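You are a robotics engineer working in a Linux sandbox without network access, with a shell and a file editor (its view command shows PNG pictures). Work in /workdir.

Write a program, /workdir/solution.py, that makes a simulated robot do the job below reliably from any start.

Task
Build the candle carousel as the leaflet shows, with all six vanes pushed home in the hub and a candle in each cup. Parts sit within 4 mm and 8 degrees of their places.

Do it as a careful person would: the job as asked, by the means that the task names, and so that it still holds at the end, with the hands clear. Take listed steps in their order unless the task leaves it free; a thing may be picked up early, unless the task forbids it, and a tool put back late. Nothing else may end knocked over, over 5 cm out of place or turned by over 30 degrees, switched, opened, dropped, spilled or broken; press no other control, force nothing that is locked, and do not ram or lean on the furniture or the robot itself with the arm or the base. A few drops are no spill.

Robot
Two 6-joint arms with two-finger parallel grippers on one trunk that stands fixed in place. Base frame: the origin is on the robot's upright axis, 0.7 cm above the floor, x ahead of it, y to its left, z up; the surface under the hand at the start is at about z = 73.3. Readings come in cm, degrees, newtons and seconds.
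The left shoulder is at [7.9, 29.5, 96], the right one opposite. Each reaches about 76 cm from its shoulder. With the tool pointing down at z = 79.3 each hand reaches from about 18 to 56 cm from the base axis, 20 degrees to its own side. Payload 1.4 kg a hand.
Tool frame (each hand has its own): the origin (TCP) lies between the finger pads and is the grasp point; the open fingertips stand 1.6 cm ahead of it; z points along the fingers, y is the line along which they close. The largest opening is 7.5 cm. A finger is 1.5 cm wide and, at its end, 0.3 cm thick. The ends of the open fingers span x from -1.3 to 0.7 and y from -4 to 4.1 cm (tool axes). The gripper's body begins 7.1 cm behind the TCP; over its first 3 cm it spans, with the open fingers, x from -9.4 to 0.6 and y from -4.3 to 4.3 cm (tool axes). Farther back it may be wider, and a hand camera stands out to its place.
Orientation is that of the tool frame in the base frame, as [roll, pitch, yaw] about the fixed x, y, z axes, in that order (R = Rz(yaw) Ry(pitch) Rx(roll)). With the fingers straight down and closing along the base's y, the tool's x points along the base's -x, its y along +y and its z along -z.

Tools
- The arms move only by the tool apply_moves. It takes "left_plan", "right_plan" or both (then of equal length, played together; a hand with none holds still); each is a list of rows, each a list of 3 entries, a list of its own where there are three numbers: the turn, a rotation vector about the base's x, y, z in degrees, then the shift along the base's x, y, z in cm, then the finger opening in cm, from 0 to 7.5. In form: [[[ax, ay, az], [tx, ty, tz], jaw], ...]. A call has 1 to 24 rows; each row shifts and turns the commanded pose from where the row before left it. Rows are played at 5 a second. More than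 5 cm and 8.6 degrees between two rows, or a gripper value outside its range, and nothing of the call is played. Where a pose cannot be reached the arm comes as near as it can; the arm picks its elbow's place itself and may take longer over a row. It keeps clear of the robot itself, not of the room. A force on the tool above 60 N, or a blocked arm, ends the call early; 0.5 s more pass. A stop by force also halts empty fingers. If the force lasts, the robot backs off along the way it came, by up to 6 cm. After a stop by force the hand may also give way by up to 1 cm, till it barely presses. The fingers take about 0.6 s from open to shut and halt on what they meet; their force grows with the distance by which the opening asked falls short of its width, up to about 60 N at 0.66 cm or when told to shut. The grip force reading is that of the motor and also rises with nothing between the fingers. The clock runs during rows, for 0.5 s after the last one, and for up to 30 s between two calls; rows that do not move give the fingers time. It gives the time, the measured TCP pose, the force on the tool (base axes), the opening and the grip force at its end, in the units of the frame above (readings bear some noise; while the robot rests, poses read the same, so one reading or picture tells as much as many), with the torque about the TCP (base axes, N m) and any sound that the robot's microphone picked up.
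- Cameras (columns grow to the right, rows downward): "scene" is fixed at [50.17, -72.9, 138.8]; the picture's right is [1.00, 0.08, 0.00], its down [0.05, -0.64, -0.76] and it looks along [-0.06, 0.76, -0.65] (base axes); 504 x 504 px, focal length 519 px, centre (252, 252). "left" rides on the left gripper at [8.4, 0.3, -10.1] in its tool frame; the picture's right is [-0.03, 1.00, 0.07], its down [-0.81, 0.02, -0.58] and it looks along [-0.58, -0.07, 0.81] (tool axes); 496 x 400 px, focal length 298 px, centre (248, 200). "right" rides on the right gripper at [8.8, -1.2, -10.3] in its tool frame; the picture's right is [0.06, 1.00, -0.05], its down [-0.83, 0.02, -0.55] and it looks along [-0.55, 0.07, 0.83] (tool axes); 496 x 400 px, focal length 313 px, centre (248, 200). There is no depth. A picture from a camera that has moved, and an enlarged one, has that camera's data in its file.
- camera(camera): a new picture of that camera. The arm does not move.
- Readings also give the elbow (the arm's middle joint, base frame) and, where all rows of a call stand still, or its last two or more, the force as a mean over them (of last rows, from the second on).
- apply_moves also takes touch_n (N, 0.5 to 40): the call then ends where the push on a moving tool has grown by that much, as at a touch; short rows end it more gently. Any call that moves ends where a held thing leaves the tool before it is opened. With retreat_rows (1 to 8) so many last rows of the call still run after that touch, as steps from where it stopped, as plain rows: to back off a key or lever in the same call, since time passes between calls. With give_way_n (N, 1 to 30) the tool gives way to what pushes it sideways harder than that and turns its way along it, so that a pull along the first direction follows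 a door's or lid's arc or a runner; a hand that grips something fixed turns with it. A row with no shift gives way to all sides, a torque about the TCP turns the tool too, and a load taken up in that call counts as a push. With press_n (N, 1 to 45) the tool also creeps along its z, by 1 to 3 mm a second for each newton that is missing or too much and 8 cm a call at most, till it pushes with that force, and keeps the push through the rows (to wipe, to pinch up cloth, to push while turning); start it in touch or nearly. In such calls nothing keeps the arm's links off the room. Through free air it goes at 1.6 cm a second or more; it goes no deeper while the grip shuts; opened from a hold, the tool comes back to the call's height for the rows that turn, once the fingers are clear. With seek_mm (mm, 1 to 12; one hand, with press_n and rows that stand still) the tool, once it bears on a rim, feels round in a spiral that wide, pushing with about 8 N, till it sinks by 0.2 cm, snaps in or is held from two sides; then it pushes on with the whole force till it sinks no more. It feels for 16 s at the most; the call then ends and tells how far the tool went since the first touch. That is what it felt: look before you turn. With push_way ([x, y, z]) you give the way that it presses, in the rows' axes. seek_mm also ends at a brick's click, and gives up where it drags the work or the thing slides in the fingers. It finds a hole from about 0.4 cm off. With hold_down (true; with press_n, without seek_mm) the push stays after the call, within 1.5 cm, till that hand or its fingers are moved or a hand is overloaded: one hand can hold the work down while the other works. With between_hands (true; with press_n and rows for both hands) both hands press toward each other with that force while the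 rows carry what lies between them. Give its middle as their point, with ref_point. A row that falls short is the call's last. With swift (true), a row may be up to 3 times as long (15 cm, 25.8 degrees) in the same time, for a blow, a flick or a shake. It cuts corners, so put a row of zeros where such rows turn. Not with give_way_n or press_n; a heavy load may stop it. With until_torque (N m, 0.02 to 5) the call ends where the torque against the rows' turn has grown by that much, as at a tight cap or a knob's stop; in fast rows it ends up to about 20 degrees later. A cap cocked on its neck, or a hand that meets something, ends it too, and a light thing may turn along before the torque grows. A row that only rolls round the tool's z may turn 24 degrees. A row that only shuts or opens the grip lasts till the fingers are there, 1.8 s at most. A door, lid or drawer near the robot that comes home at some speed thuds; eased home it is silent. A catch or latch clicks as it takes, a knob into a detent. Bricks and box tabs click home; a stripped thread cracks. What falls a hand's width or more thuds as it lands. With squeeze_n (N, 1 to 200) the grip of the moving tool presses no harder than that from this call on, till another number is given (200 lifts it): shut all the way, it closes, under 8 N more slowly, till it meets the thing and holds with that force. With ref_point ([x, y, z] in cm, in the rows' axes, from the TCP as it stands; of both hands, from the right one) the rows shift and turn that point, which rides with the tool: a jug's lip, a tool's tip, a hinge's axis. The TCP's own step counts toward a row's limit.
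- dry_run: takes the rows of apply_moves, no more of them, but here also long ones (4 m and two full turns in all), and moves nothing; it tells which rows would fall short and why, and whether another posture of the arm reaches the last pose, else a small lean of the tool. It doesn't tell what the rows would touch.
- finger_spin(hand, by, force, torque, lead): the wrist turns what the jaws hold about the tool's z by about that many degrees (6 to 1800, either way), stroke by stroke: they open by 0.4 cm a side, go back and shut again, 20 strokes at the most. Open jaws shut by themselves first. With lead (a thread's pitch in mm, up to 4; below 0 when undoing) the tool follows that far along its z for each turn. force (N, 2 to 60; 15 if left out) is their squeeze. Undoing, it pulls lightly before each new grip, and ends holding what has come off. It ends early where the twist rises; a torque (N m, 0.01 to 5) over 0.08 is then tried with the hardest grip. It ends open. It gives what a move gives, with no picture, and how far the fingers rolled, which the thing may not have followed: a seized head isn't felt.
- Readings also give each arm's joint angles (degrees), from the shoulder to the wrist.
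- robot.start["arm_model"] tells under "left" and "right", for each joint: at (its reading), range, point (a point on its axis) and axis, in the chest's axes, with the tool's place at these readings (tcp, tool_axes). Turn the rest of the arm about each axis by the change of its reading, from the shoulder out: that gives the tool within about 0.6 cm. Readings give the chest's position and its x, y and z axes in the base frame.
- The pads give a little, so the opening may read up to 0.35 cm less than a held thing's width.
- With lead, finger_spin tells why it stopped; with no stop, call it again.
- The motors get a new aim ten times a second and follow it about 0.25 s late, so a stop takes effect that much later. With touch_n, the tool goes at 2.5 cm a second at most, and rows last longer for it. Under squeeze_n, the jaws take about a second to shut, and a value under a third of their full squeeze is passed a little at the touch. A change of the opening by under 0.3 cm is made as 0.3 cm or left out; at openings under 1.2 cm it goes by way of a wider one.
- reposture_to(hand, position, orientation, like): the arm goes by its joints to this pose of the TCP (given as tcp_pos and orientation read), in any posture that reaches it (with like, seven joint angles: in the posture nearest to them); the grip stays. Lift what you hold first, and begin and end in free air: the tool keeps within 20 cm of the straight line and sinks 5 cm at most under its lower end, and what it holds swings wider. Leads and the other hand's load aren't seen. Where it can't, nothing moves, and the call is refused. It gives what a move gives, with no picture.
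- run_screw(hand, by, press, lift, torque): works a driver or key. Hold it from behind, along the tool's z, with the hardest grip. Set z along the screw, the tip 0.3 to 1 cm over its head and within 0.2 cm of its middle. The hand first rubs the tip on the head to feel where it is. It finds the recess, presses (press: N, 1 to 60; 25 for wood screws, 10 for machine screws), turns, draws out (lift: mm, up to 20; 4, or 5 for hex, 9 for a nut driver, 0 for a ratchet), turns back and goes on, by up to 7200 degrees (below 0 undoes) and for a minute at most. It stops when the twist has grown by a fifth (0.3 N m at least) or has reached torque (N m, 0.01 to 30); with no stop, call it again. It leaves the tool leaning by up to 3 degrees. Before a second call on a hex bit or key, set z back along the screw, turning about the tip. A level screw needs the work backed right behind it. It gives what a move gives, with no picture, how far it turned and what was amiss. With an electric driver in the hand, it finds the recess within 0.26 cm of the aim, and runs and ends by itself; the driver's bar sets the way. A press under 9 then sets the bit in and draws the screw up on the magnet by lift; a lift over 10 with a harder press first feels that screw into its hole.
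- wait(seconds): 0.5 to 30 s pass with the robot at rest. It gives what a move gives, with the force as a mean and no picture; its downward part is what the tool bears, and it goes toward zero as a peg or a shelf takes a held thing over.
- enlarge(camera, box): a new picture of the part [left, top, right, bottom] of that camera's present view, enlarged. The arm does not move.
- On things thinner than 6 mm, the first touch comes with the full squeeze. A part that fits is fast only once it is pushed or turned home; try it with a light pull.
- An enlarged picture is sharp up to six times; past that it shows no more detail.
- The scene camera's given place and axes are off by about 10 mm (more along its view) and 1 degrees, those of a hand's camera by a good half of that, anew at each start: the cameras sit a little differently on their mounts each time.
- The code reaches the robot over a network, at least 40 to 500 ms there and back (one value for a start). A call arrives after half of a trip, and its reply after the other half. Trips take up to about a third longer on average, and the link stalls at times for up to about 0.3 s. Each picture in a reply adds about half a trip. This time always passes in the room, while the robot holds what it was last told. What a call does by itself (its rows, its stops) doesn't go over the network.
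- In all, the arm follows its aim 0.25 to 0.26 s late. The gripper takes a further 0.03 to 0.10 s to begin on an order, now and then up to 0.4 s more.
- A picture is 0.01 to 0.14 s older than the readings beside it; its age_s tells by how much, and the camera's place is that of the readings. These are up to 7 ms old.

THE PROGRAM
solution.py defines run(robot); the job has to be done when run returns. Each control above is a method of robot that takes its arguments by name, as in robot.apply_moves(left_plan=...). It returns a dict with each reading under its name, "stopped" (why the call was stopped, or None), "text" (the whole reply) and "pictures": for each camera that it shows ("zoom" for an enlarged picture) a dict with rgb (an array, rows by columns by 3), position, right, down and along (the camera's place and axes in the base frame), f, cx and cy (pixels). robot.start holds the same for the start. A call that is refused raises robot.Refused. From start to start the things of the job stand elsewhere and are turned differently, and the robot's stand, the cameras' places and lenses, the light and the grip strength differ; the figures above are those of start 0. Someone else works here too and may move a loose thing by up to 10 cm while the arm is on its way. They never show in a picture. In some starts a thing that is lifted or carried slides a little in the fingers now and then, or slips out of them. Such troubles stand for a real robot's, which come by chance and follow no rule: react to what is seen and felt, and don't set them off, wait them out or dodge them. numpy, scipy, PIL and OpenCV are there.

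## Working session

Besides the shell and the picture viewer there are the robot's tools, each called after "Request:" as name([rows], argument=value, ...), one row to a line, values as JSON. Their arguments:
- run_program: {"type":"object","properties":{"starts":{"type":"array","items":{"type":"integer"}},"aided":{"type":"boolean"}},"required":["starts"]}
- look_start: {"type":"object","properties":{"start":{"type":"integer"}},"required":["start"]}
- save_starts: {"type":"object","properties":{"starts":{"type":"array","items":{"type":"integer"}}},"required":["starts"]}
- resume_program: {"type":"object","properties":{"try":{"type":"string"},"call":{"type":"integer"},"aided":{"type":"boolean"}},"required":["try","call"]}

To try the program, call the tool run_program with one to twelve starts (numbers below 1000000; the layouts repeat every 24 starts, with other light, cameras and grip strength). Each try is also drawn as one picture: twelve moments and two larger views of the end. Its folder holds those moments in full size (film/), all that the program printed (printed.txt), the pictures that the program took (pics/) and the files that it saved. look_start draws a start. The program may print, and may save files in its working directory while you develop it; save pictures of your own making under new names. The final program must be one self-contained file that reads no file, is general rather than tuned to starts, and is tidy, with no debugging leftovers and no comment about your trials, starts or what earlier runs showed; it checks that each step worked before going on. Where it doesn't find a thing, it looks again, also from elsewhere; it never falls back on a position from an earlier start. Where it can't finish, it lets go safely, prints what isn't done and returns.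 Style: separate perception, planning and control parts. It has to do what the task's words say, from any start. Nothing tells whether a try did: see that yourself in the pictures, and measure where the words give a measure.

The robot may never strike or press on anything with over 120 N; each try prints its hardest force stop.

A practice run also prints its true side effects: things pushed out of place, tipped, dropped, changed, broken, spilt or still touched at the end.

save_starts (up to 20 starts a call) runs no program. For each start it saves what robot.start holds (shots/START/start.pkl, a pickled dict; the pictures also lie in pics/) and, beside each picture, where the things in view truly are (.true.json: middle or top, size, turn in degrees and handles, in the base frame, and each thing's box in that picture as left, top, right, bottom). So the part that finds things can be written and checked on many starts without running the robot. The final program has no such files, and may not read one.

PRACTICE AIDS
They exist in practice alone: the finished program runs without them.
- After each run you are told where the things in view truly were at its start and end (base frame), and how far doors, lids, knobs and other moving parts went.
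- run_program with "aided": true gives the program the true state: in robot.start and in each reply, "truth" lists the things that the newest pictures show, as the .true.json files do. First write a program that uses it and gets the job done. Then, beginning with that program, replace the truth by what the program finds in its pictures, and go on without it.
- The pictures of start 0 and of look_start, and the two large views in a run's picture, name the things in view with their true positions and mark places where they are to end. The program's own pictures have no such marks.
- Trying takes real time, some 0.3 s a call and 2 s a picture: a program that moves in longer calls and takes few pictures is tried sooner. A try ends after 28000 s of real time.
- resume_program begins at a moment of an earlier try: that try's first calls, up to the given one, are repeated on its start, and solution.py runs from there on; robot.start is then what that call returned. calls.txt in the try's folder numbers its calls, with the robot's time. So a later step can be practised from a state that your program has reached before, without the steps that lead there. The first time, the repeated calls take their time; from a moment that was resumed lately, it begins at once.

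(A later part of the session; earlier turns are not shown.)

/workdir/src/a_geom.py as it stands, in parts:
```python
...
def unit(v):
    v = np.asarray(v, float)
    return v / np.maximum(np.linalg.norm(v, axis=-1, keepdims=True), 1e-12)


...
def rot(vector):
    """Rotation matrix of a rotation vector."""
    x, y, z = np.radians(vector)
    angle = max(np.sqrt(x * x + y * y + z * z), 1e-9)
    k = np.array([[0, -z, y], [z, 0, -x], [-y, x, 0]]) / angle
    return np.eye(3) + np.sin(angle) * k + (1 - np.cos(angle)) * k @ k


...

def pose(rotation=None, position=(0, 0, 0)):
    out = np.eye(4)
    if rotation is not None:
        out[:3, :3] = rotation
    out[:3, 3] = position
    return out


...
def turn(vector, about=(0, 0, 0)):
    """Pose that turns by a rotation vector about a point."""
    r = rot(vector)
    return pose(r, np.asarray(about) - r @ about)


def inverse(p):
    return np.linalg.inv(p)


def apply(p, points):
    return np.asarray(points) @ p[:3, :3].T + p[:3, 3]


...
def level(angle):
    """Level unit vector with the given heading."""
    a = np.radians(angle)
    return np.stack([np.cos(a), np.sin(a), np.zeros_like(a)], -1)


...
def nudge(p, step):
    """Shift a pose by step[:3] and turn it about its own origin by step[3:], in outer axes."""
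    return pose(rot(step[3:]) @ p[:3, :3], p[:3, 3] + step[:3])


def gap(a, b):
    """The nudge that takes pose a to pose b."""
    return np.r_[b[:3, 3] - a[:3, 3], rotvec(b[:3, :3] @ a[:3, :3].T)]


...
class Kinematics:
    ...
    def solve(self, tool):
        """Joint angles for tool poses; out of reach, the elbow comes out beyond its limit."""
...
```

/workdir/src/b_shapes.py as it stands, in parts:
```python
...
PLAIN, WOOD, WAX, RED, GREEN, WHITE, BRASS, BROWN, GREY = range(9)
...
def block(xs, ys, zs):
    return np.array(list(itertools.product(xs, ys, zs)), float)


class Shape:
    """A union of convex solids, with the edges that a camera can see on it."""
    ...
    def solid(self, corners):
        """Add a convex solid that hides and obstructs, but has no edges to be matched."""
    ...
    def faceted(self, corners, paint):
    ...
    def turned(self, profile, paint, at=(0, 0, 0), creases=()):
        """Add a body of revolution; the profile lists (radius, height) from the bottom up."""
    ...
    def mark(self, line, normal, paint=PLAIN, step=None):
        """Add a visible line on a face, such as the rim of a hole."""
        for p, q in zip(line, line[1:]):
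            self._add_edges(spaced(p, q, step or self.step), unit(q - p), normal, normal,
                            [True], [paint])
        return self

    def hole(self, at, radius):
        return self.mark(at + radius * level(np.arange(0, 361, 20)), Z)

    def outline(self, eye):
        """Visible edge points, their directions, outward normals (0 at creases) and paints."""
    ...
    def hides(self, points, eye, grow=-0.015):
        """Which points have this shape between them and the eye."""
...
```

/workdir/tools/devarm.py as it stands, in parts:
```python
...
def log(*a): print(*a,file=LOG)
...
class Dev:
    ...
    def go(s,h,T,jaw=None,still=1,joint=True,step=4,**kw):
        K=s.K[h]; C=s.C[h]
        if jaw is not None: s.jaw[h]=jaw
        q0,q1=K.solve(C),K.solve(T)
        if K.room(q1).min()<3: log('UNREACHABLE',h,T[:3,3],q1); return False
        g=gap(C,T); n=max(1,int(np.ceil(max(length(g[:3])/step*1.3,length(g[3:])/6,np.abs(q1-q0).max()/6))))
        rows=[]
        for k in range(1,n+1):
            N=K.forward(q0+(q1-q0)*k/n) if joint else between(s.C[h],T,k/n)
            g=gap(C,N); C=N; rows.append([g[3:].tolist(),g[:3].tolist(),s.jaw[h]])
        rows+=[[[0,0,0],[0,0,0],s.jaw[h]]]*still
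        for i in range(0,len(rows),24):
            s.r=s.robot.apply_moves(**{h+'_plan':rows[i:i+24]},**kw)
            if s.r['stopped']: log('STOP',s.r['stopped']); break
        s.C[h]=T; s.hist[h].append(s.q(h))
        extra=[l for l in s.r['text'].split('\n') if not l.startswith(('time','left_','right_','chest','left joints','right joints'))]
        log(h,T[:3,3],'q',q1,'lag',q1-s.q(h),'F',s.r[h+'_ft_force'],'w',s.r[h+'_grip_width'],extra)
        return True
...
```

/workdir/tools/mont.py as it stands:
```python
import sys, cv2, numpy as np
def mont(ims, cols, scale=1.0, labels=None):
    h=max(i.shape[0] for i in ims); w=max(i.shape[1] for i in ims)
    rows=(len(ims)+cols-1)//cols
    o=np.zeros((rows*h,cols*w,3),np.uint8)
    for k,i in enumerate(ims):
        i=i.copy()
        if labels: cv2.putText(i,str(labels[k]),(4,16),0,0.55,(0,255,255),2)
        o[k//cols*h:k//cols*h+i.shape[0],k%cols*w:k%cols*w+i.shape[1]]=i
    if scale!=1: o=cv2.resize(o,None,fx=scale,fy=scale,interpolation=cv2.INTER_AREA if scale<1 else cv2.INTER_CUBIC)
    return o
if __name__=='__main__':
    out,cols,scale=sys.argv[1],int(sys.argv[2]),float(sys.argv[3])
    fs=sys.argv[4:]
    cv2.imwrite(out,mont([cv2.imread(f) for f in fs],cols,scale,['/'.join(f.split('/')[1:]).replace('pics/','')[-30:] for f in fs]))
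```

View /workdir/v/a.png

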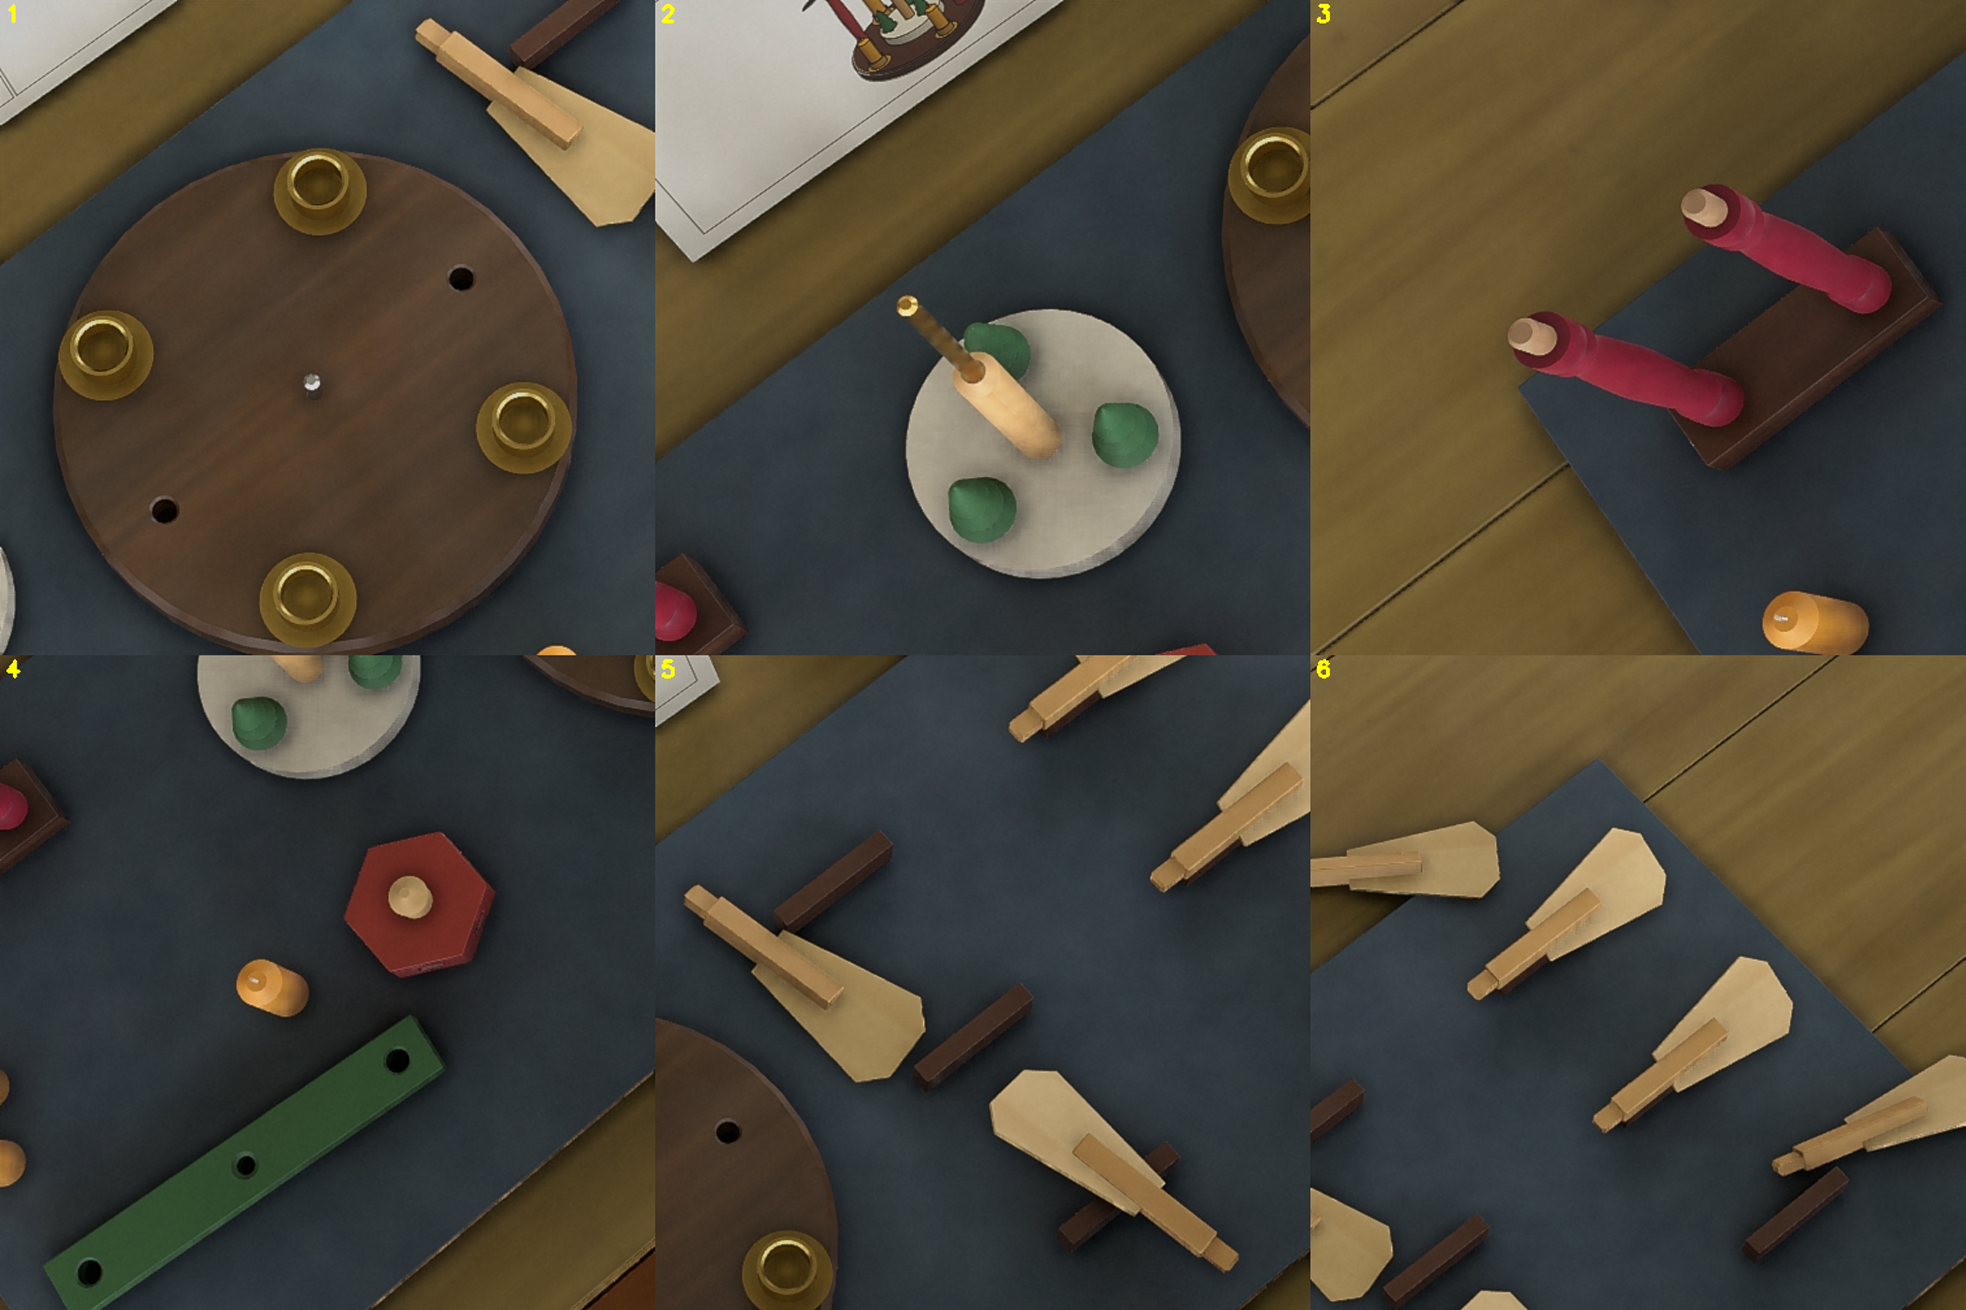

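```bash
cd /workdir && cat > src/d_view.py <<'E'
class View:
    """One picture with its lens; the camera's pose is kept elsewhere."""

    def __init__(self, picture, camera):
        self.camera = camera
        self.rgb = picture["rgb"]
        self.f = picture["f"]
        self.centre = np.array([picture["cx"], picture["cy"]]) - 0.5
        self.size = np.array(self.rgb.shape[1::-1])
        self.logs = np.log(cv2.GaussianBlur(self.rgb.astype(np.float32), (0, 0), 0.9) + 20)
        levels = np.exp(self.logs)
        around = cv2.GaussianBlur(levels, (0, 0), 4)
        gx, gy = (cv2.Scharr(levels, -1, i, 1 - i) / 32 / around for i in (1, 0))
        gx, gy = (1.6 * g - g.mean(2, keepdims=True) for g in (gx, gy))
        self.tensor = np.dstack([(gx * gx).sum(2), (gx * gy).sum(2), (gy * gy).sum(2)])

    def pixels(self, points):
        return self.centre + self.f * points[..., :2] / np.maximum(points[..., 2:], 0.5)

    def shows(self, pixels, border=3):
        return np.all((pixels > border) & (pixels < self.size - 1 - border), -1)

    @staticmethod
    def sample(image, pixels):
        return cv2.remap(image, pixels.astype(np.float32), None, cv2.INTER_LINEAR)

    def contrast(self, pixels, normals):
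        """Strength of the edges across the given normals; pixels is a 2-d array of points."""
        t = self.sample(self.tensor, pixels)
        nx, ny = np.moveaxis(normals.astype(np.float32), -1, 0)
        across = t[..., 0] * nx * nx + 2 * t[..., 1] * nx * ny + t[..., 2] * ny * ny
        return np.sqrt(np.abs(across)) - np.sqrt(np.abs(t[..., 0] + t[..., 2] - across))

    def edges_near(self, pixels, normals, reach):
        """Offsets and strengths of the edges met along each normal."""
        steps = np.arange(-reach - 1, reach + 2.0)
        line = pixels[:, None] + steps[:, None] * normals[:, None]
        aside = (normals[:, ::-1] * (1, -1))[:, None]
        c = sum(self.contrast(line + k * aside, normals[:, None]) for k in (-1.3, 0, 1.3)) / 3
        before, here, after = c[:, :-2], c[:, 1:-1], c[:, 2:]
        peak = (here > before) & (here >= after) & (here > 0.008)
        offsets = steps[1:-1] + peak * 0.5 * (after - before) / (2 * here - before - after + 1e-9)
        return offsets, peak * here / (np.abs(here) + 0.04)


def camera_pose(picture):
    return pose(np.array([picture[k] for k in ("right", "down", "along")]).T, picture["position"])


E
cat > tools/params.py <<'E'
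PAR=dict(
base=dict(R=9.65,h=1.66,ch=.25,pr=.31,top=3.3,pc=.15,cr=7.8,ca=45,fr=1.7,ft=.12,wr=1.12,ir=.97,ct=2.9,hx=6.95,hr=.55),
turntable=dict(R=4.45,h=1.66,cr=.72,ct=10.5,cc=.3,sr=.32,top=18.7,tx=2.9,ta=30,tr=1.1,t0=2.2,t1=6.3),
post=dict(tr=.42,z0=1.25,R=.82,z1=2.5,r2=.55,z2=2.9,r3=.72,z3=3.2,r4=.58,z4=3.8,r5=.72,z5=8,r6=.6,z6=12.6,r7=.75,z7=13.2,r8=.58,z8=13.5,z9=13.9,z10=15.0,top=16.1),
bridge=dict(L=8.3,w=1.25,h=1.15,hx=6.95,hr=.57,mr=.5),
hub=dict(a=2.5,h=2.5,kr=.73,kz=3.95,top=4.7,tr=.15,sw=.52,sh=.42,sz=1.25),
vane=dict(tl=1.05,tw=.4,th=.3,sl=6.9,sw=.5,sh=.45,b0=3.7,w0=1.05,b1=10.2,w1=2.15,L=11.2,w2=1.1,roll=30,bt=.08),
candle=dict(r=.83,h=4.4,tr=.3,tz=4.75,top=5.3),
)
from types import SimpleNamespace as NS
def make(kind,p):
    p=NS(**p); s=Shape(.15)
    if kind=='base':
        s.step=.5; s.turned([(p.R,0),(p.R,p.h-p.ch),(p.R-p.ch,p.h)],BROWN); s.step=.15
        s.turned([(p.pr,p.h),(p.pr,p.top-p.pc),(p.pr-p.pc,p.top)],PLAIN)
        for a in (p.ca,180-p.ca,180+p.ca,-p.ca):
            c=p.cr*level(a); s.turned([(p.fr,p.h),(p.fr,p.h+p.ft),(p.wr,p.h+p.ft),(p.wr,p.ct)],BRASS,c,creases=[3]); s.hole(c+p.ct*Z,p.ir)
        for k in (-1,1): s.hole(np.array([k*p.hx,0,p.h]),p.hr)
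    if kind=='turntable':
        s.turned([(p.R,0),(p.R,p.h),(p.cr,p.h),(p.cr,p.ct-p.cc),(p.sr,p.ct),(p.sr,p.top-.15),(p.sr-.15,p.top)],WHITE)
        for a in (0,120,240):
            s.turned([(p.tr,p.t0),(0.03,p.t1)],GREEN,p.tx*level(a+p.ta))
    if kind=='post':
        s.turned([(p.tr-.12,0),(p.tr,.12),(p.tr,p.z0),(p.R,p.z0),(p.R,p.z1),(p.r2,p.z2),(p.r3,p.z3),(p.r4,p.z4),(p.r5,p.z5),(p.r6,p.z6),(p.r7,p.z7),(p.r8,p.z8),(p.R,p.z9),(p.R,p.z10),(p.tr,p.z10),(p.tr,p.top-.12),(p.tr-.12,p.top)],RED)
    if kind=='bridge':
        s.faceted(block((-p.L,p.L),(-p.w,p.w),(0,p.h)),GREEN)
        for x,r in((-p.hx,p.hr),(0,p.mr),(p.hx,p.hr)): s.hole(np.array([x,0,p.h]),r)
    if kind=='hub':
        ring=level(np.arange(30,360,60))*p.a/np.cos(np.pi/6)
        s.faceted(np.vstack([ring,ring+p.h*Z]),RED); s.turned([(p.kr,p.h),(p.kr,p.kz),(p.tr,p.top)],WOOD)
        for a in range(0,360,60):
            s.mark(np.array([(p.a,y*p.sw,p.sz+z*p.sh) for y,z in((-1,-1),(1,-1),(1,1),(-1,1),(-1,-1))])@rot(Z*a).T,level(a))
    if kind=='vane':
        s.faceted(np.vstack([block((.12,p.tl),(-p.tw,p.tw),(-p.th,p.th)),block((0,),(-p.tw+.1,p.tw-.1),(-p.th+.1,p.th-.1))]),WOOD)
        s.faceted(block((p.tl,p.sl),(-p.sw,p.sw),(-p.sh,p.sh)),WOOD)
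        s.faceted(np.vstack([block((x,),(-w,w),(-p.bt,p.bt)) for x,w in((p.b0,p.w0),(p.b1,p.w1),(p.L,p.w2))])@rot(X*p.roll).T,WOOD)
    if kind=='candle':
        s.turned([(p.r-.1,0),(p.r,.1),(p.r,p.h),(p.tr,p.tz),(.07,p.tz),(.07,p.top)],WAX)
    return s
def proj(view,shape,rel):
    P,T,N,paint=shape.outline(inverse(rel)[:3,3])
    u=view.pixels(apply(rel,P)); t=unit(view.pixels(apply(rel,P+.01*T))-u); n=t[:,::-1]*(1,-1)
    k=view.shows(u)&(apply(rel,P)[:,2]>1)
    return P[k],u[k],n[k]
def draw(view,items,sc=2):
    im=cv2.resize(view.rgb[:,:,::-1],None,fx=sc,fy=sc,interpolation=cv2.INTER_CUBIC)
    for shape,rel in items:
        for p in proj(view,shape,rel)[1]: cv2.circle(im,tuple((((p+.5)*sc-.5)*8).astype(int)),6,(0,255,0),-1,cv2.LINE_AA,3)
    return im
E
cat > tools/fitdims.py <<'E'
import pickle,sys
for f in('src/a_geom.py','src/b_shapes.py','src/d_view.py','tools/params.py'): exec(open('/workdir/'+f).read())
sys.path.insert(0,'/workdir/tools')
from mont import mont
from scipy.spatial import cKDTree
np.set_printoptions(precision=2,suppress=True,linewidth=200)
S=pickle.load(open('/workdir/runs/007_start7/shots.pkl','rb'))
V=[View(s['pic'],s['cam']) for s in S]
groups=[[1,2,3,4,5,6],[7,8,9,10,11,12,13],[14,15,16],[17,18],[19,20],[21,22]]
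C0=[camera_pose(S[g[0]]['pic']) for g in groups]
B=75.46
objs=[('base',(50.1,11.7,B),-85),('turntable',(52.6,28.6,B),144),('post',(53.9,47.3,75.78),0),('post',(54.4,41.5,75.78),0),('bridge',(37,40.8,B),90),('hub',(41.6,29.9,B),98),
('candle',(42.7,48.7,B),0),('candle',(45.6,47.9,B),0),('candle',(41.9,36.3,B),0),('candle',(36,10.7,B),0),('vane',np.array((49.8,-20.8,77.3))-5.6*level(-85),-85),('vane',np.array((58.5,-20.1,77.3))-5.6*level(-85),-85)]
O0=[pose(rot(Z*y),p) for k,p,y in objs]
if __name__=='__main__':
    sh={k:make(k,PAR[k]) for k in PAR}
    ims=[draw(V[i],[(sh[o[0]],inverse(C0[g])@O) for o,O in zip(objs,O0)],1.3) for g,i in((0,2),(1,7),(2,14),(3,17),(4,19),(5,21))]
    cv2.imwrite('/workdir/v/a.png',mont(ims,3))
E
python3 tools/fitdims.py
```

```text
(no output)
```

View /workdir/v/a.png

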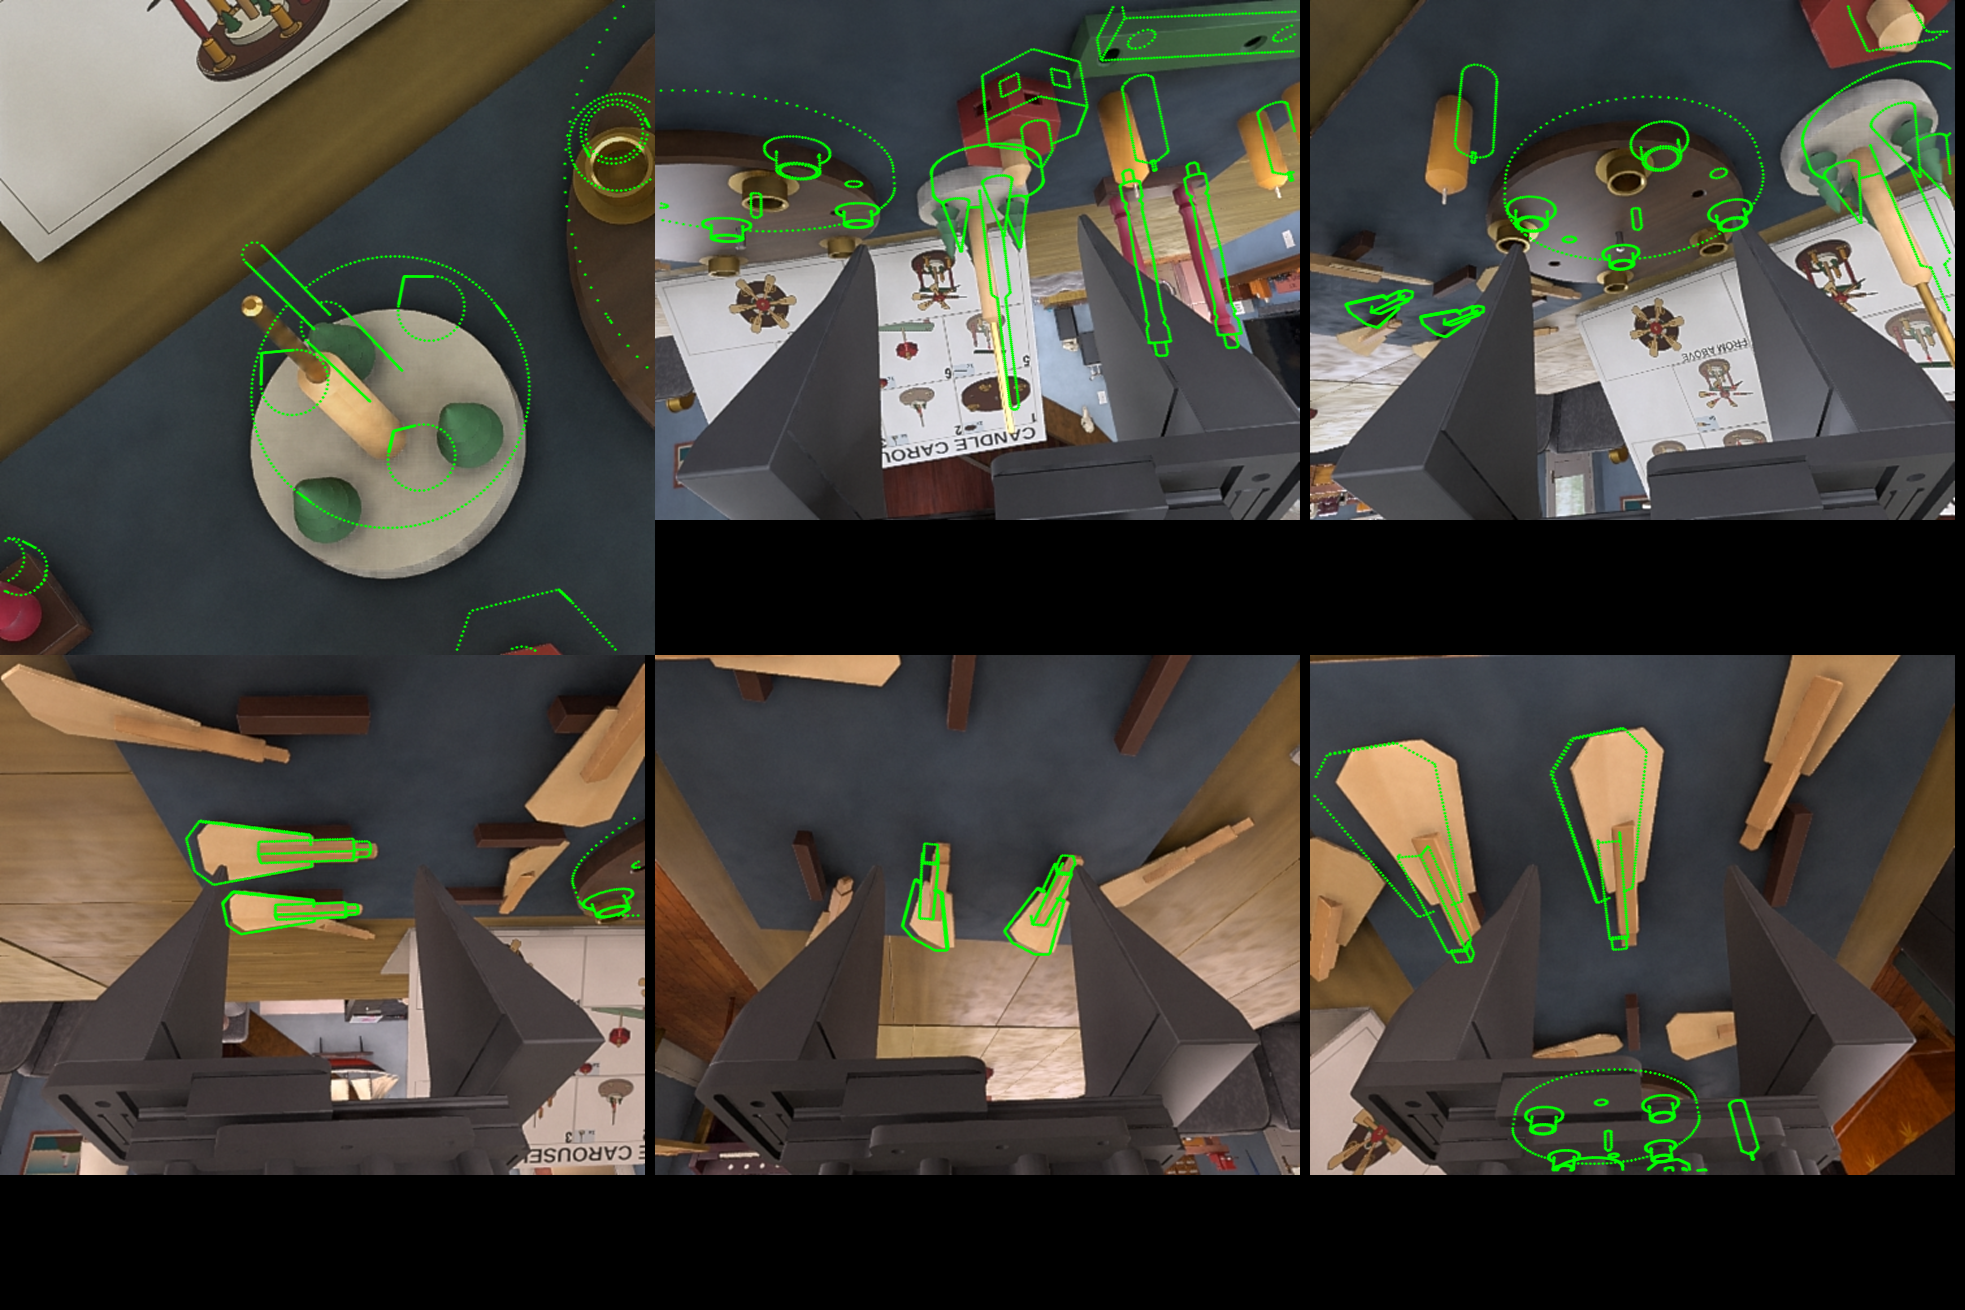

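```bash
cd /workdir && sed -i 's/ta=30/ta=90/' tools/params.py && cat > tools/fit2.py <<'E'
__name__='x'
exec(open('/workdir/tools/fitdims.py').read())
import copy
sh={k:make(k,PAR[k]) for k in PAR}
C=list(C0); O=list(O0)
# coarse: rotation search
for g,idx in enumerate(groups):
    idx=idx if g==0 else idx[:1]
    R=np.arange(-6,6.01,.15) if g else np.arange(-2,2,.03)
    d=np.array(list(itertools.product(R,R))); sc=0
    for i in idx:
        v=V[i]
        for o,Op in zip(objs,O):
            P,u,n=proj(v,sh[o[0]],inverse(C[g])@Op)
            if len(P)<10: continue
            u,n=u[::3],n[::3]
            c=v.contrast(u[:,None]+np.radians(d)*v.f,n[:,None]); sc=sc+(np.maximum(c,0)/(np.abs(c)+.04)).sum(0)
    b=d[sc.argmax()]; C[g]=C[g]@turn([b[1],-b[0],0]); print(g,b)
def fingers(i,u):
    if S[i]['cam']=='scene': return np.zeros(len(u),bool)
    im=V[i].rgb.astype(float); 
    h=S[i]['cam']; w=S[i]['read'][h+'_grip_width']/2
    M=inverse(S[i]['T'][h])@camera_pose(S[i]['pic'])
    F=Shape()
    for k in(1,-1): F.solid(np.vstack([block((-1.4,0),(k*w,k*(w+.4)),(1.7,)),block((-1.4,.6),(k*w,k*(w+2.5)),(-7,)),block((-8,),(k*w,k*(w+2.5)),(-7,))]))
    F.solid(block((-9,.6),(-6,6),(-7,-12)))
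    return F.hides(apply(M,np.c_[(u-V[i].centre)/V[i].f,np.ones(len(u))]*40),M[:3,3],.3)
def run(it,sig,dims):
    global sh
    names=[(k,p) for k in PAR for p in PAR[k]] if dims else []
    nx=6*len(C)+6*len(O)+len(names); H=np.zeros((nx,nx)); b=np.zeros(nx); allr=[]
    alt={(k,p):make(k,{**PAR[k],p:PAR[k][p]+.01}) for k,p in names}
    for g,idx in enumerate(groups):
        for i in idx:
            v=V[i]; s=max(sig*v.f/(300 if g else 1200),.7)
            for j,o in enumerate(objs):
                rel=inverse(C[g])@O[j]
                P,u,n=proj(v,sh[o[0]],rel)
                if len(P)<5: continue
                k=~fingers(i,u)
                if o[0]=='post': k&=P[:,2]>1.2
                for j2,o2 in enumerate(objs):
                    if j2!=j: k&=~sh[o2[0]].hides(apply(inverse(O[j2])@O[j],P),apply(inverse(O[j2]),C[g][:3,3]))
                P,u,n=P[k],u[k],n[k]
                if len(P)<5: continue
                off,st=v.edges_near(u,n,int(3*s)+1); w=st*np.exp(-off**2/2/s**2); a=w.argmax(1); r=off[np.arange(len(a)),a]; w=w.max(1)/s**2
                allr+=list(r[w*s*s>.1])
                J=np.zeros((len(P),nx))
                for m,e in enumerate(np.eye(6)*.001):
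                    J[:,6*g+m]=((v.pixels(apply(inverse(nudge(C[g],e))@O[j],P))-u)*n).sum(1)/.001
                    J[:,6*len(C)+6*j+m]=((v.pixels(apply(inverse(C[g])@nudge(O[j],e),P))-u)*n).sum(1)/.001
                for m,key in enumerate(names):
                    if key[0]==o[0]:
                        P2,u2,n2=proj(v,alt[key],rel); f=lambda P,n:np.c_[P,.1*(n[:,0]**2),.1*n[:,0]*n[:,1]]
                        d,q=cKDTree(f(P2,n2)).query(f(P,n))
                        nn=unit(n+n2[q]*np.sign((n*n2[q]).sum(1))[:,None]); x=((u2[q]-u)*nn).sum(1)/.01
                        J[:,6*len(C)+6*len(O)+m]=x*(d<.3)*(np.abs(x)<2*v.f/apply(rel,P)[:,2])
                H+=J.T@(J*w[:,None]); b+=J.T@(w*r)
    pr=np.r_[np.tile([1,1,1,3,3,3],len(C)),np.tile([.01,.01,.002,.001,.001,.1],len(O)),[1 if p in('ca','ta','roll') else .03 for k,p in names]]
    x0=np.r_[np.zeros(6*len(C)),np.ravel([gap(a,c) for a,c in zip(O,O0)]),np.zeros(len(names))]
    x=np.linalg.solve(H+np.diag(1/pr**2),b+x0/pr**2)
    for g in range(len(C)): C[g]=nudge(C[g],x[6*g:6*g+6])
    for j in range(len(O)): O[j]=nudge(O[j],x[6*len(C)+6*j:][:6])
    for m,(k,p) in enumerate(names): PAR[k][p]+=x[6*len(C)+6*len(O)+m]
    sh={k:make(k,PAR[k]) for k in PAR}
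    print(it,sig,len(allr),np.std(allr).round(2))
for it,s in enumerate([6,6,4,4,4,3,3,3,2,2,2]): run(it,s,False)
for it,s in enumerate([2,2,1.5,1.5,1,1,1,.7,.7,.5,.5,.3,.3]): run(it,s,True)
for k in PAR: print(k+'=dict('+','.join('%s=%.3f'%kv for kv in PAR[k].items())+'),')
for a,c in zip(C0,C): print(gap(a,c))
pickle.dump((PAR,C,O),open('/workdir/v/dims.pkl','wb'))
ims=[draw(V[i],[(sh[o[0]],inverse(C[g])@Op) for o,Op in zip(objs,O)],1.3) for g,i in((1,8),(1,10),(1,12),(2,15),(3,18),(1,9))]
cv2.imwrite('/workdir/v/a.png',mont(ims,3))
E
time python3 tools/fit2.py | tail -22
```

```text
4 1 12959 1.11
5 1 13005 1.09
6 1 13035 1.08
7 0.7 12473 0.92
8 0.7 12482 0.91
9 0.5 12123 0.79
10 0.5 12118 0.76
11 0.3 11601 0.6
12 0.3 11544 0.57
base=dict(R=9.626,h=1.819,ch=0.378,pr=0.295,top=3.306,pc=0.151,cr=7.884,ca=47.062,fr=1.535,ft=0.246,wr=1.192,ir=0.984,ct=3.026,hx=6.908,hr=0.519),
turntable=dict(R=4.444,h=1.544,cr=0.723,ct=10.681,cc=0.266,sr=0.281,top=18.656,tx=2.987,ta=89.839,tr=1.096,t0=2.197,t1=6.416),
post=dict(tr=0.453,z0=1.292,R=0.821,z1=2.436,r2=0.609,z2=2.814,r3=0.790,z3=3.259,r4=0.619,z4=3.682,r5=0.810,z5=7.953,r6=0.660,z6=12.399,r7=0.857,z7=13.102,r8=0.580,z8=13.500,z9=13.854,z10=14.771,top=15.954),
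bridge=dict(L=8.284,w=1.244,h=1.121,hx=6.936,hr=0.454,mr=0.548),
hub=dict(a=2.514,h=2.255,kr=0.691,kz=3.980,top=4.664,tr=0.214,sw=0.504,sh=0.349,sz=1.137),
vane=dict(tl=1.226,tw=0.433,th=0.286,sl=6.936,sw=0.531,sh=0.458,b0=4.062,w0=1.098,b1=10.274,w1=2.148,L=11.250,w2=1.171,roll=27.257,bt=0.011),
candle=dict(r=0.876,h=4.800,tr=0.293,tz=4.691,top=5.199),
[-0.42 -0.72  0.42 -0.45 -0.92  0.85]
[ 0.12  1.1  -0.19  2.38  2.71 -0.56]
[ 0.69  1.06  0.03  2.74  1.95 -0.49]
[-0.43 -0.64  0.23 -0.77 -0.23  0.78]
[-0.82 -0.    0.26 -0.05 -0.01  0.45]
[ 0.69 -0.    0.27 -0.09 -0.33  0.73]
real	0m31.770s
user	0m55.396s
sys	0m0.562s
```

View /workdir/v/a.png

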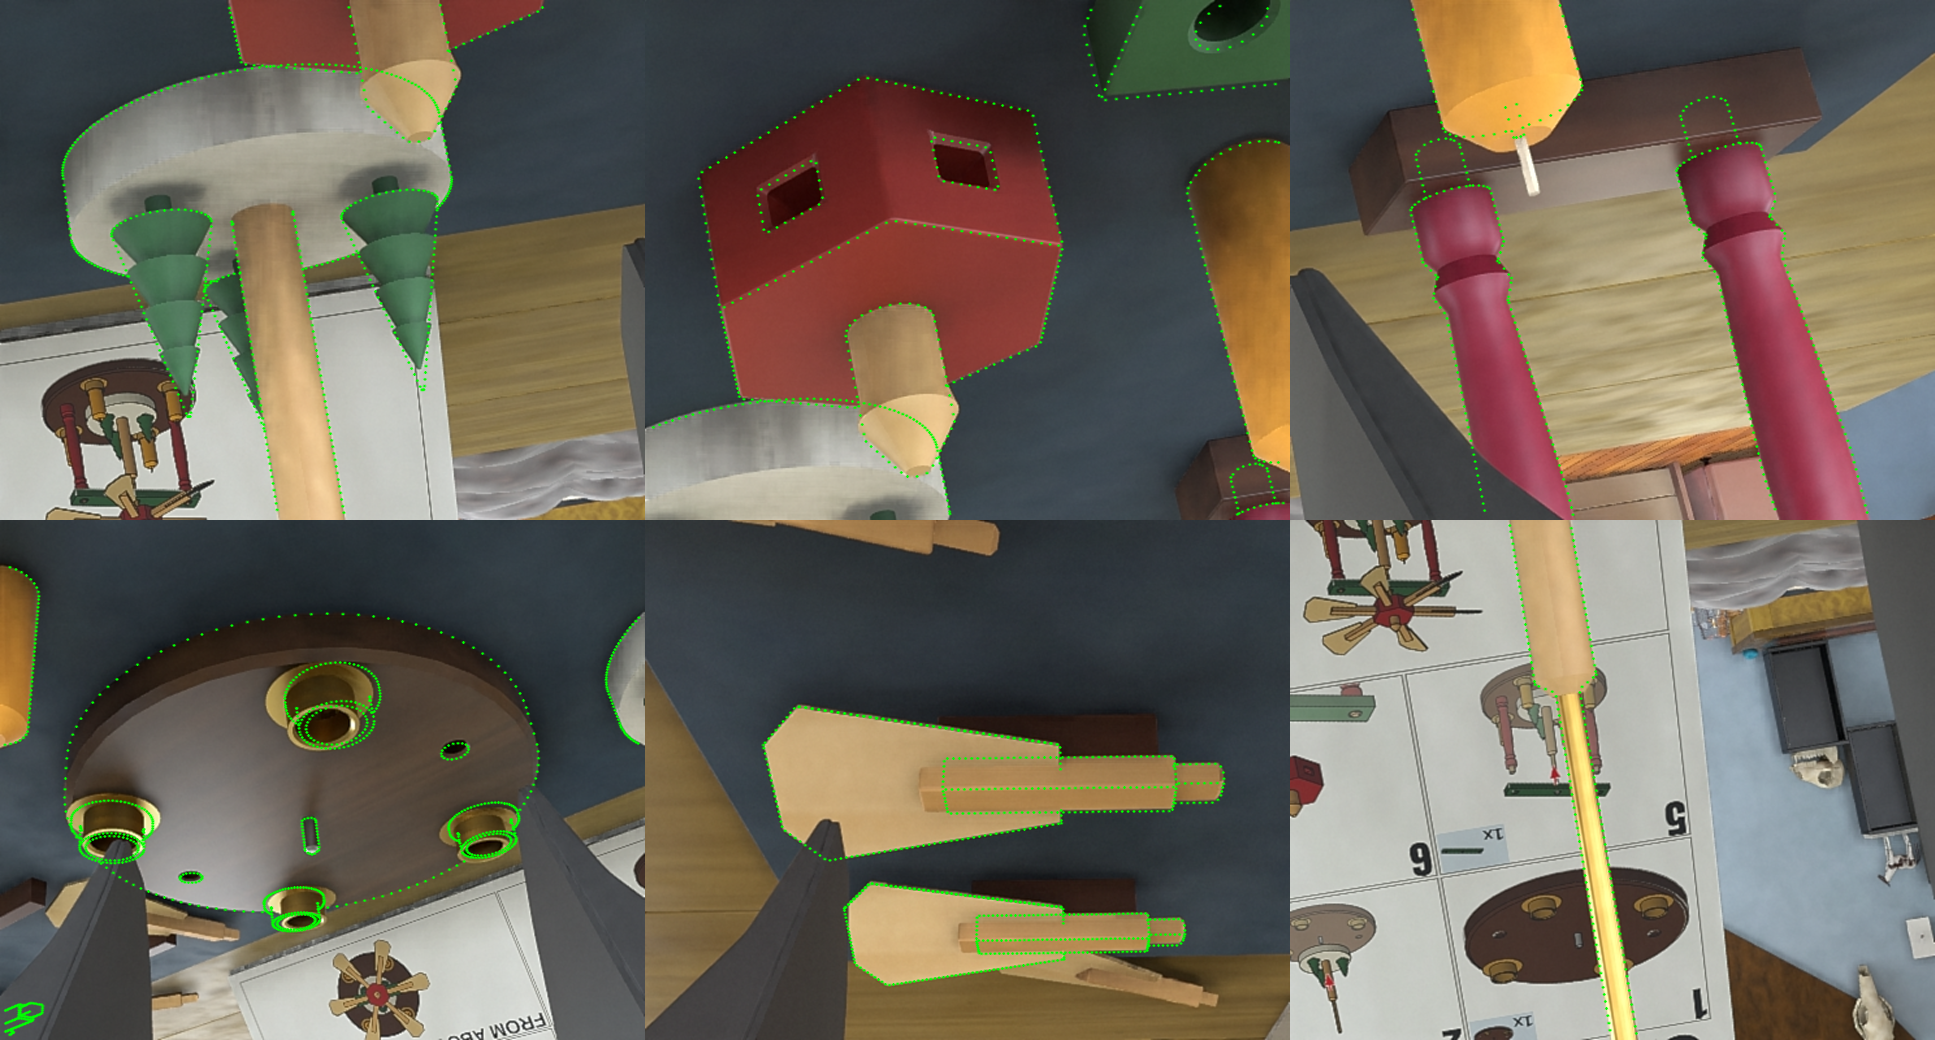

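```bash
cd /workdir && cat > /tmp/t.py <<'E'
__name__='x'
exec(open('/workdir/tools/fitdims.py').read())
P,C,O=pickle.load(open('/workdir/v/dims.pkl','rb'))
def bp(g,i,uv,z,frame):
    v=V[i]; M=inverse(frame)@C[g]; d=M[:3,:3]@np.r_[(np.array(uv)/1.3-v.centre)/v.f,1]; return M[:3,3]+d*(z-M[2,3])/d[2]
for uv in((320,192),(106,355),(523,427),(308,600),(274,192),(367,192)): print(bp(0,1,uv,1.9,O[0]))
print('holder',[bp(0,3,(u-1310,v),1.6,O[0]) for u,v in((1713,465),(1926,299),(1878,229))], apply(inverse(O[0]),[O[2][:3,3],O[3][:3,3]]))
print('bar',[bp(0,5,(u-655,v-655),1.4,O[0]) for u,v in((775,910),(880,831),(892,845),(786,925))])
print('bar',[bp(0,5,(u-655,v-655),1.4,O[0]) for u,v in((914,1066),(1021,984),(1060,1228),(1167,1143))])
print('bar',[bp(0,6,(u-1310,v-655),1.4,O[0]) for u,v in((1744,1238),(1838,1168),(1353,1080))])
print('board',bp(0,6,(1597-1310,760-655),0,O[0]),bp(0,3,(1519-1310,387),0,O[0]),apply(inverse(O[0]),[47.2,11.4,75]),apply(inverse(O[0]),[O[10][:3,3],O[11][:3,3]]))
E
python3 /tmp/t.py
```

```text
[5.01 5.91 1.9 ]
[-4.99  5.96  1.9 ]
[ 4.99 -5.99  1.9 ]
[-5.02 -6.    1.9 ]
[3.69 7.01 1.9 ]
[6.36 4.78 1.9 ]
holder [array([-36.42,   5.18,   1.6 ]), array([-28.04,   5.22,   1.6 ]), array([-27.95,   8.19,   1.6 ])] [[-35.17   6.81   0.32]
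 [-29.38   6.8    0.32]]
bar [array([14.42,  6.07,  1.4 ]), array([19.9 ,  6.01,  1.4 ]), array([19.87,  5.23,  1.4 ]), array([14.35,  5.29,  1.4 ])]
bar [array([14.36, -2.58,  1.4 ]), array([19.89, -2.68,  1.4 ]), array([ 14.35, -11.28,   1.4 ]), array([ 19.85, -11.36,   1.4 ])]
bar [array([ 28.25, -11.17,   1.4 ]), array([ 33.82, -11.41,   1.4 ]), array([19.87,  5.96,  1.4 ])]
board [40.33 11.79  0.  ] [-40.34  12.03   0.  ] [ 0.03 -2.89 -0.46] [[26.74 -2.99  1.84]
 [26.76  5.69  1.84]]
```

```bash
cd /workdir && python3 - <<'E'
import re
s=open('tools/params.py').read()
new='''PAR=dict(
base=dict(R=9.63,h=1.66,ch=0.3,pr=0.29,top=3.3,pc=0.15,cr=7.78,ca=50,fr=1.75,ft=0.1,wr=1.14,ir=0.98,ct=2.95,hx=6.93,hr=0.55),
turntable=dict(R=4.444,h=1.544,cr=0.723,ct=10.681,cc=0.266,sr=0.3,top=18.656,tx=2.987,ta=89.839,tr=1.096,t0=2.197,t1=6.2),
post=dict(tr=0.43,z0=1.292,R=0.821,z1=2.436,r2=0.609,z2=2.814,r3=0.790,z3=3.259,r4=0.619,z4=3.682,r5=0.810,z5=7.953,r6=0.62,z6=12.399,r7=0.79,z7=13.0,r8=0.6,z8=13.400,z9=13.854,z10=14.85,top=16.05),
bridge=dict(L=8.284,w=1.244,h=1.121,hx=6.936,hr=0.57,mr=0.548),
hub=dict(a=2.514,h=2.255,kr=0.67,k0=3.5,kr2=.79,kz=3.8,top=4.664,tr=0.214,sw=0.52,sh=0.42,sz=1.137),
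vane=dict(tl=1.226,tw=0.433,th=0.286,sl=7.5,sw=0.531,sh=0.458,b0=4.062,w0=1.098,b1=10.274,w1=2.148,L=11.250,w2=1.171,roll=28,bt=0.08),
candle=dict(r=0.86,h=4.15,tr=0.33,tz=4.66,top=5.28),
)
'''
s=new+s[s.index('from types'):]
s=s.replace("[(p.kr,p.h),(p.kr,p.kz),(p.tr,p.top)]","[(p.kr,p.h),(p.kr,p.k0),(p.kr2,p.kz),(p.tr,p.top)]")
open('tools/params.py','w').write(s)
E
sed -i 's/\[2,2,1.5,1.5,1,1,1,.7,.7,.5,.5,.3,.3\]/[1,1,.7,.7,.5,.5,.5,.3,.3,.3,.3,.2,.2]/; s/((1,8),(1,10),(1,12),(2,15),(3,18),(1,9))/((2,16),(1,10),(1,13),(2,15),(4,20),(0,3))/' tools/fit2.py; python3 tools/fit2.py | tail -14
```

```text
12 0.2 12847 0.49
base=dict(R=9.623,h=1.900,ch=0.453,pr=0.294,top=3.294,pc=0.155,cr=7.802,ca=50.057,fr=1.744,ft=0.031,wr=1.141,ir=1.003,ct=3.054,hx=6.942,hr=0.533),
turntable=dict(R=4.448,h=1.499,cr=0.722,ct=10.791,cc=0.404,sr=0.282,top=18.628,tx=2.988,ta=89.848,tr=1.095,t0=2.168,t1=6.430),
post=dict(tr=0.453,z0=1.259,R=0.821,z1=2.390,r2=0.608,z2=2.772,r3=0.790,z3=3.227,r4=0.615,z4=3.594,r5=0.806,z5=7.917,r6=0.660,z6=12.363,r7=0.823,z7=12.923,r8=0.663,z8=13.393,z9=13.878,z10=14.679,top=15.923),
bridge=dict(L=8.289,w=1.245,h=1.154,hx=6.932,hr=0.455,mr=0.545),
hub=dict(a=2.510,h=2.261,kr=0.682,k0=3.427,kr2=0.783,kz=3.830,top=4.670,tr=0.214,sw=0.516,sh=0.389,sz=1.096),
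vane=dict(tl=1.225,tw=0.426,th=0.283,sl=7.508,sw=0.533,sh=0.447,b0=4.062,w0=1.099,b1=10.271,w1=2.148,L=11.248,w2=1.171,roll=27.227,bt=0.011),
candle=dict(r=0.878,h=4.554,tr=0.337,tz=4.562,top=5.196),
[-0.42 -0.73  0.41 -0.46 -0.92  0.86]
[ 0.15  1.08 -0.14  2.38  2.85 -0.53]
[ 0.72  1.08  0.04  2.72  2.   -0.52]
[-0.41 -0.71  0.24 -0.6  -0.22  0.85]
[-0.8   0.02  0.25 -0.1   0.04  0.44]
[ 0.71 -0.01  0.26 -0.06 -0.32  0.77]
```

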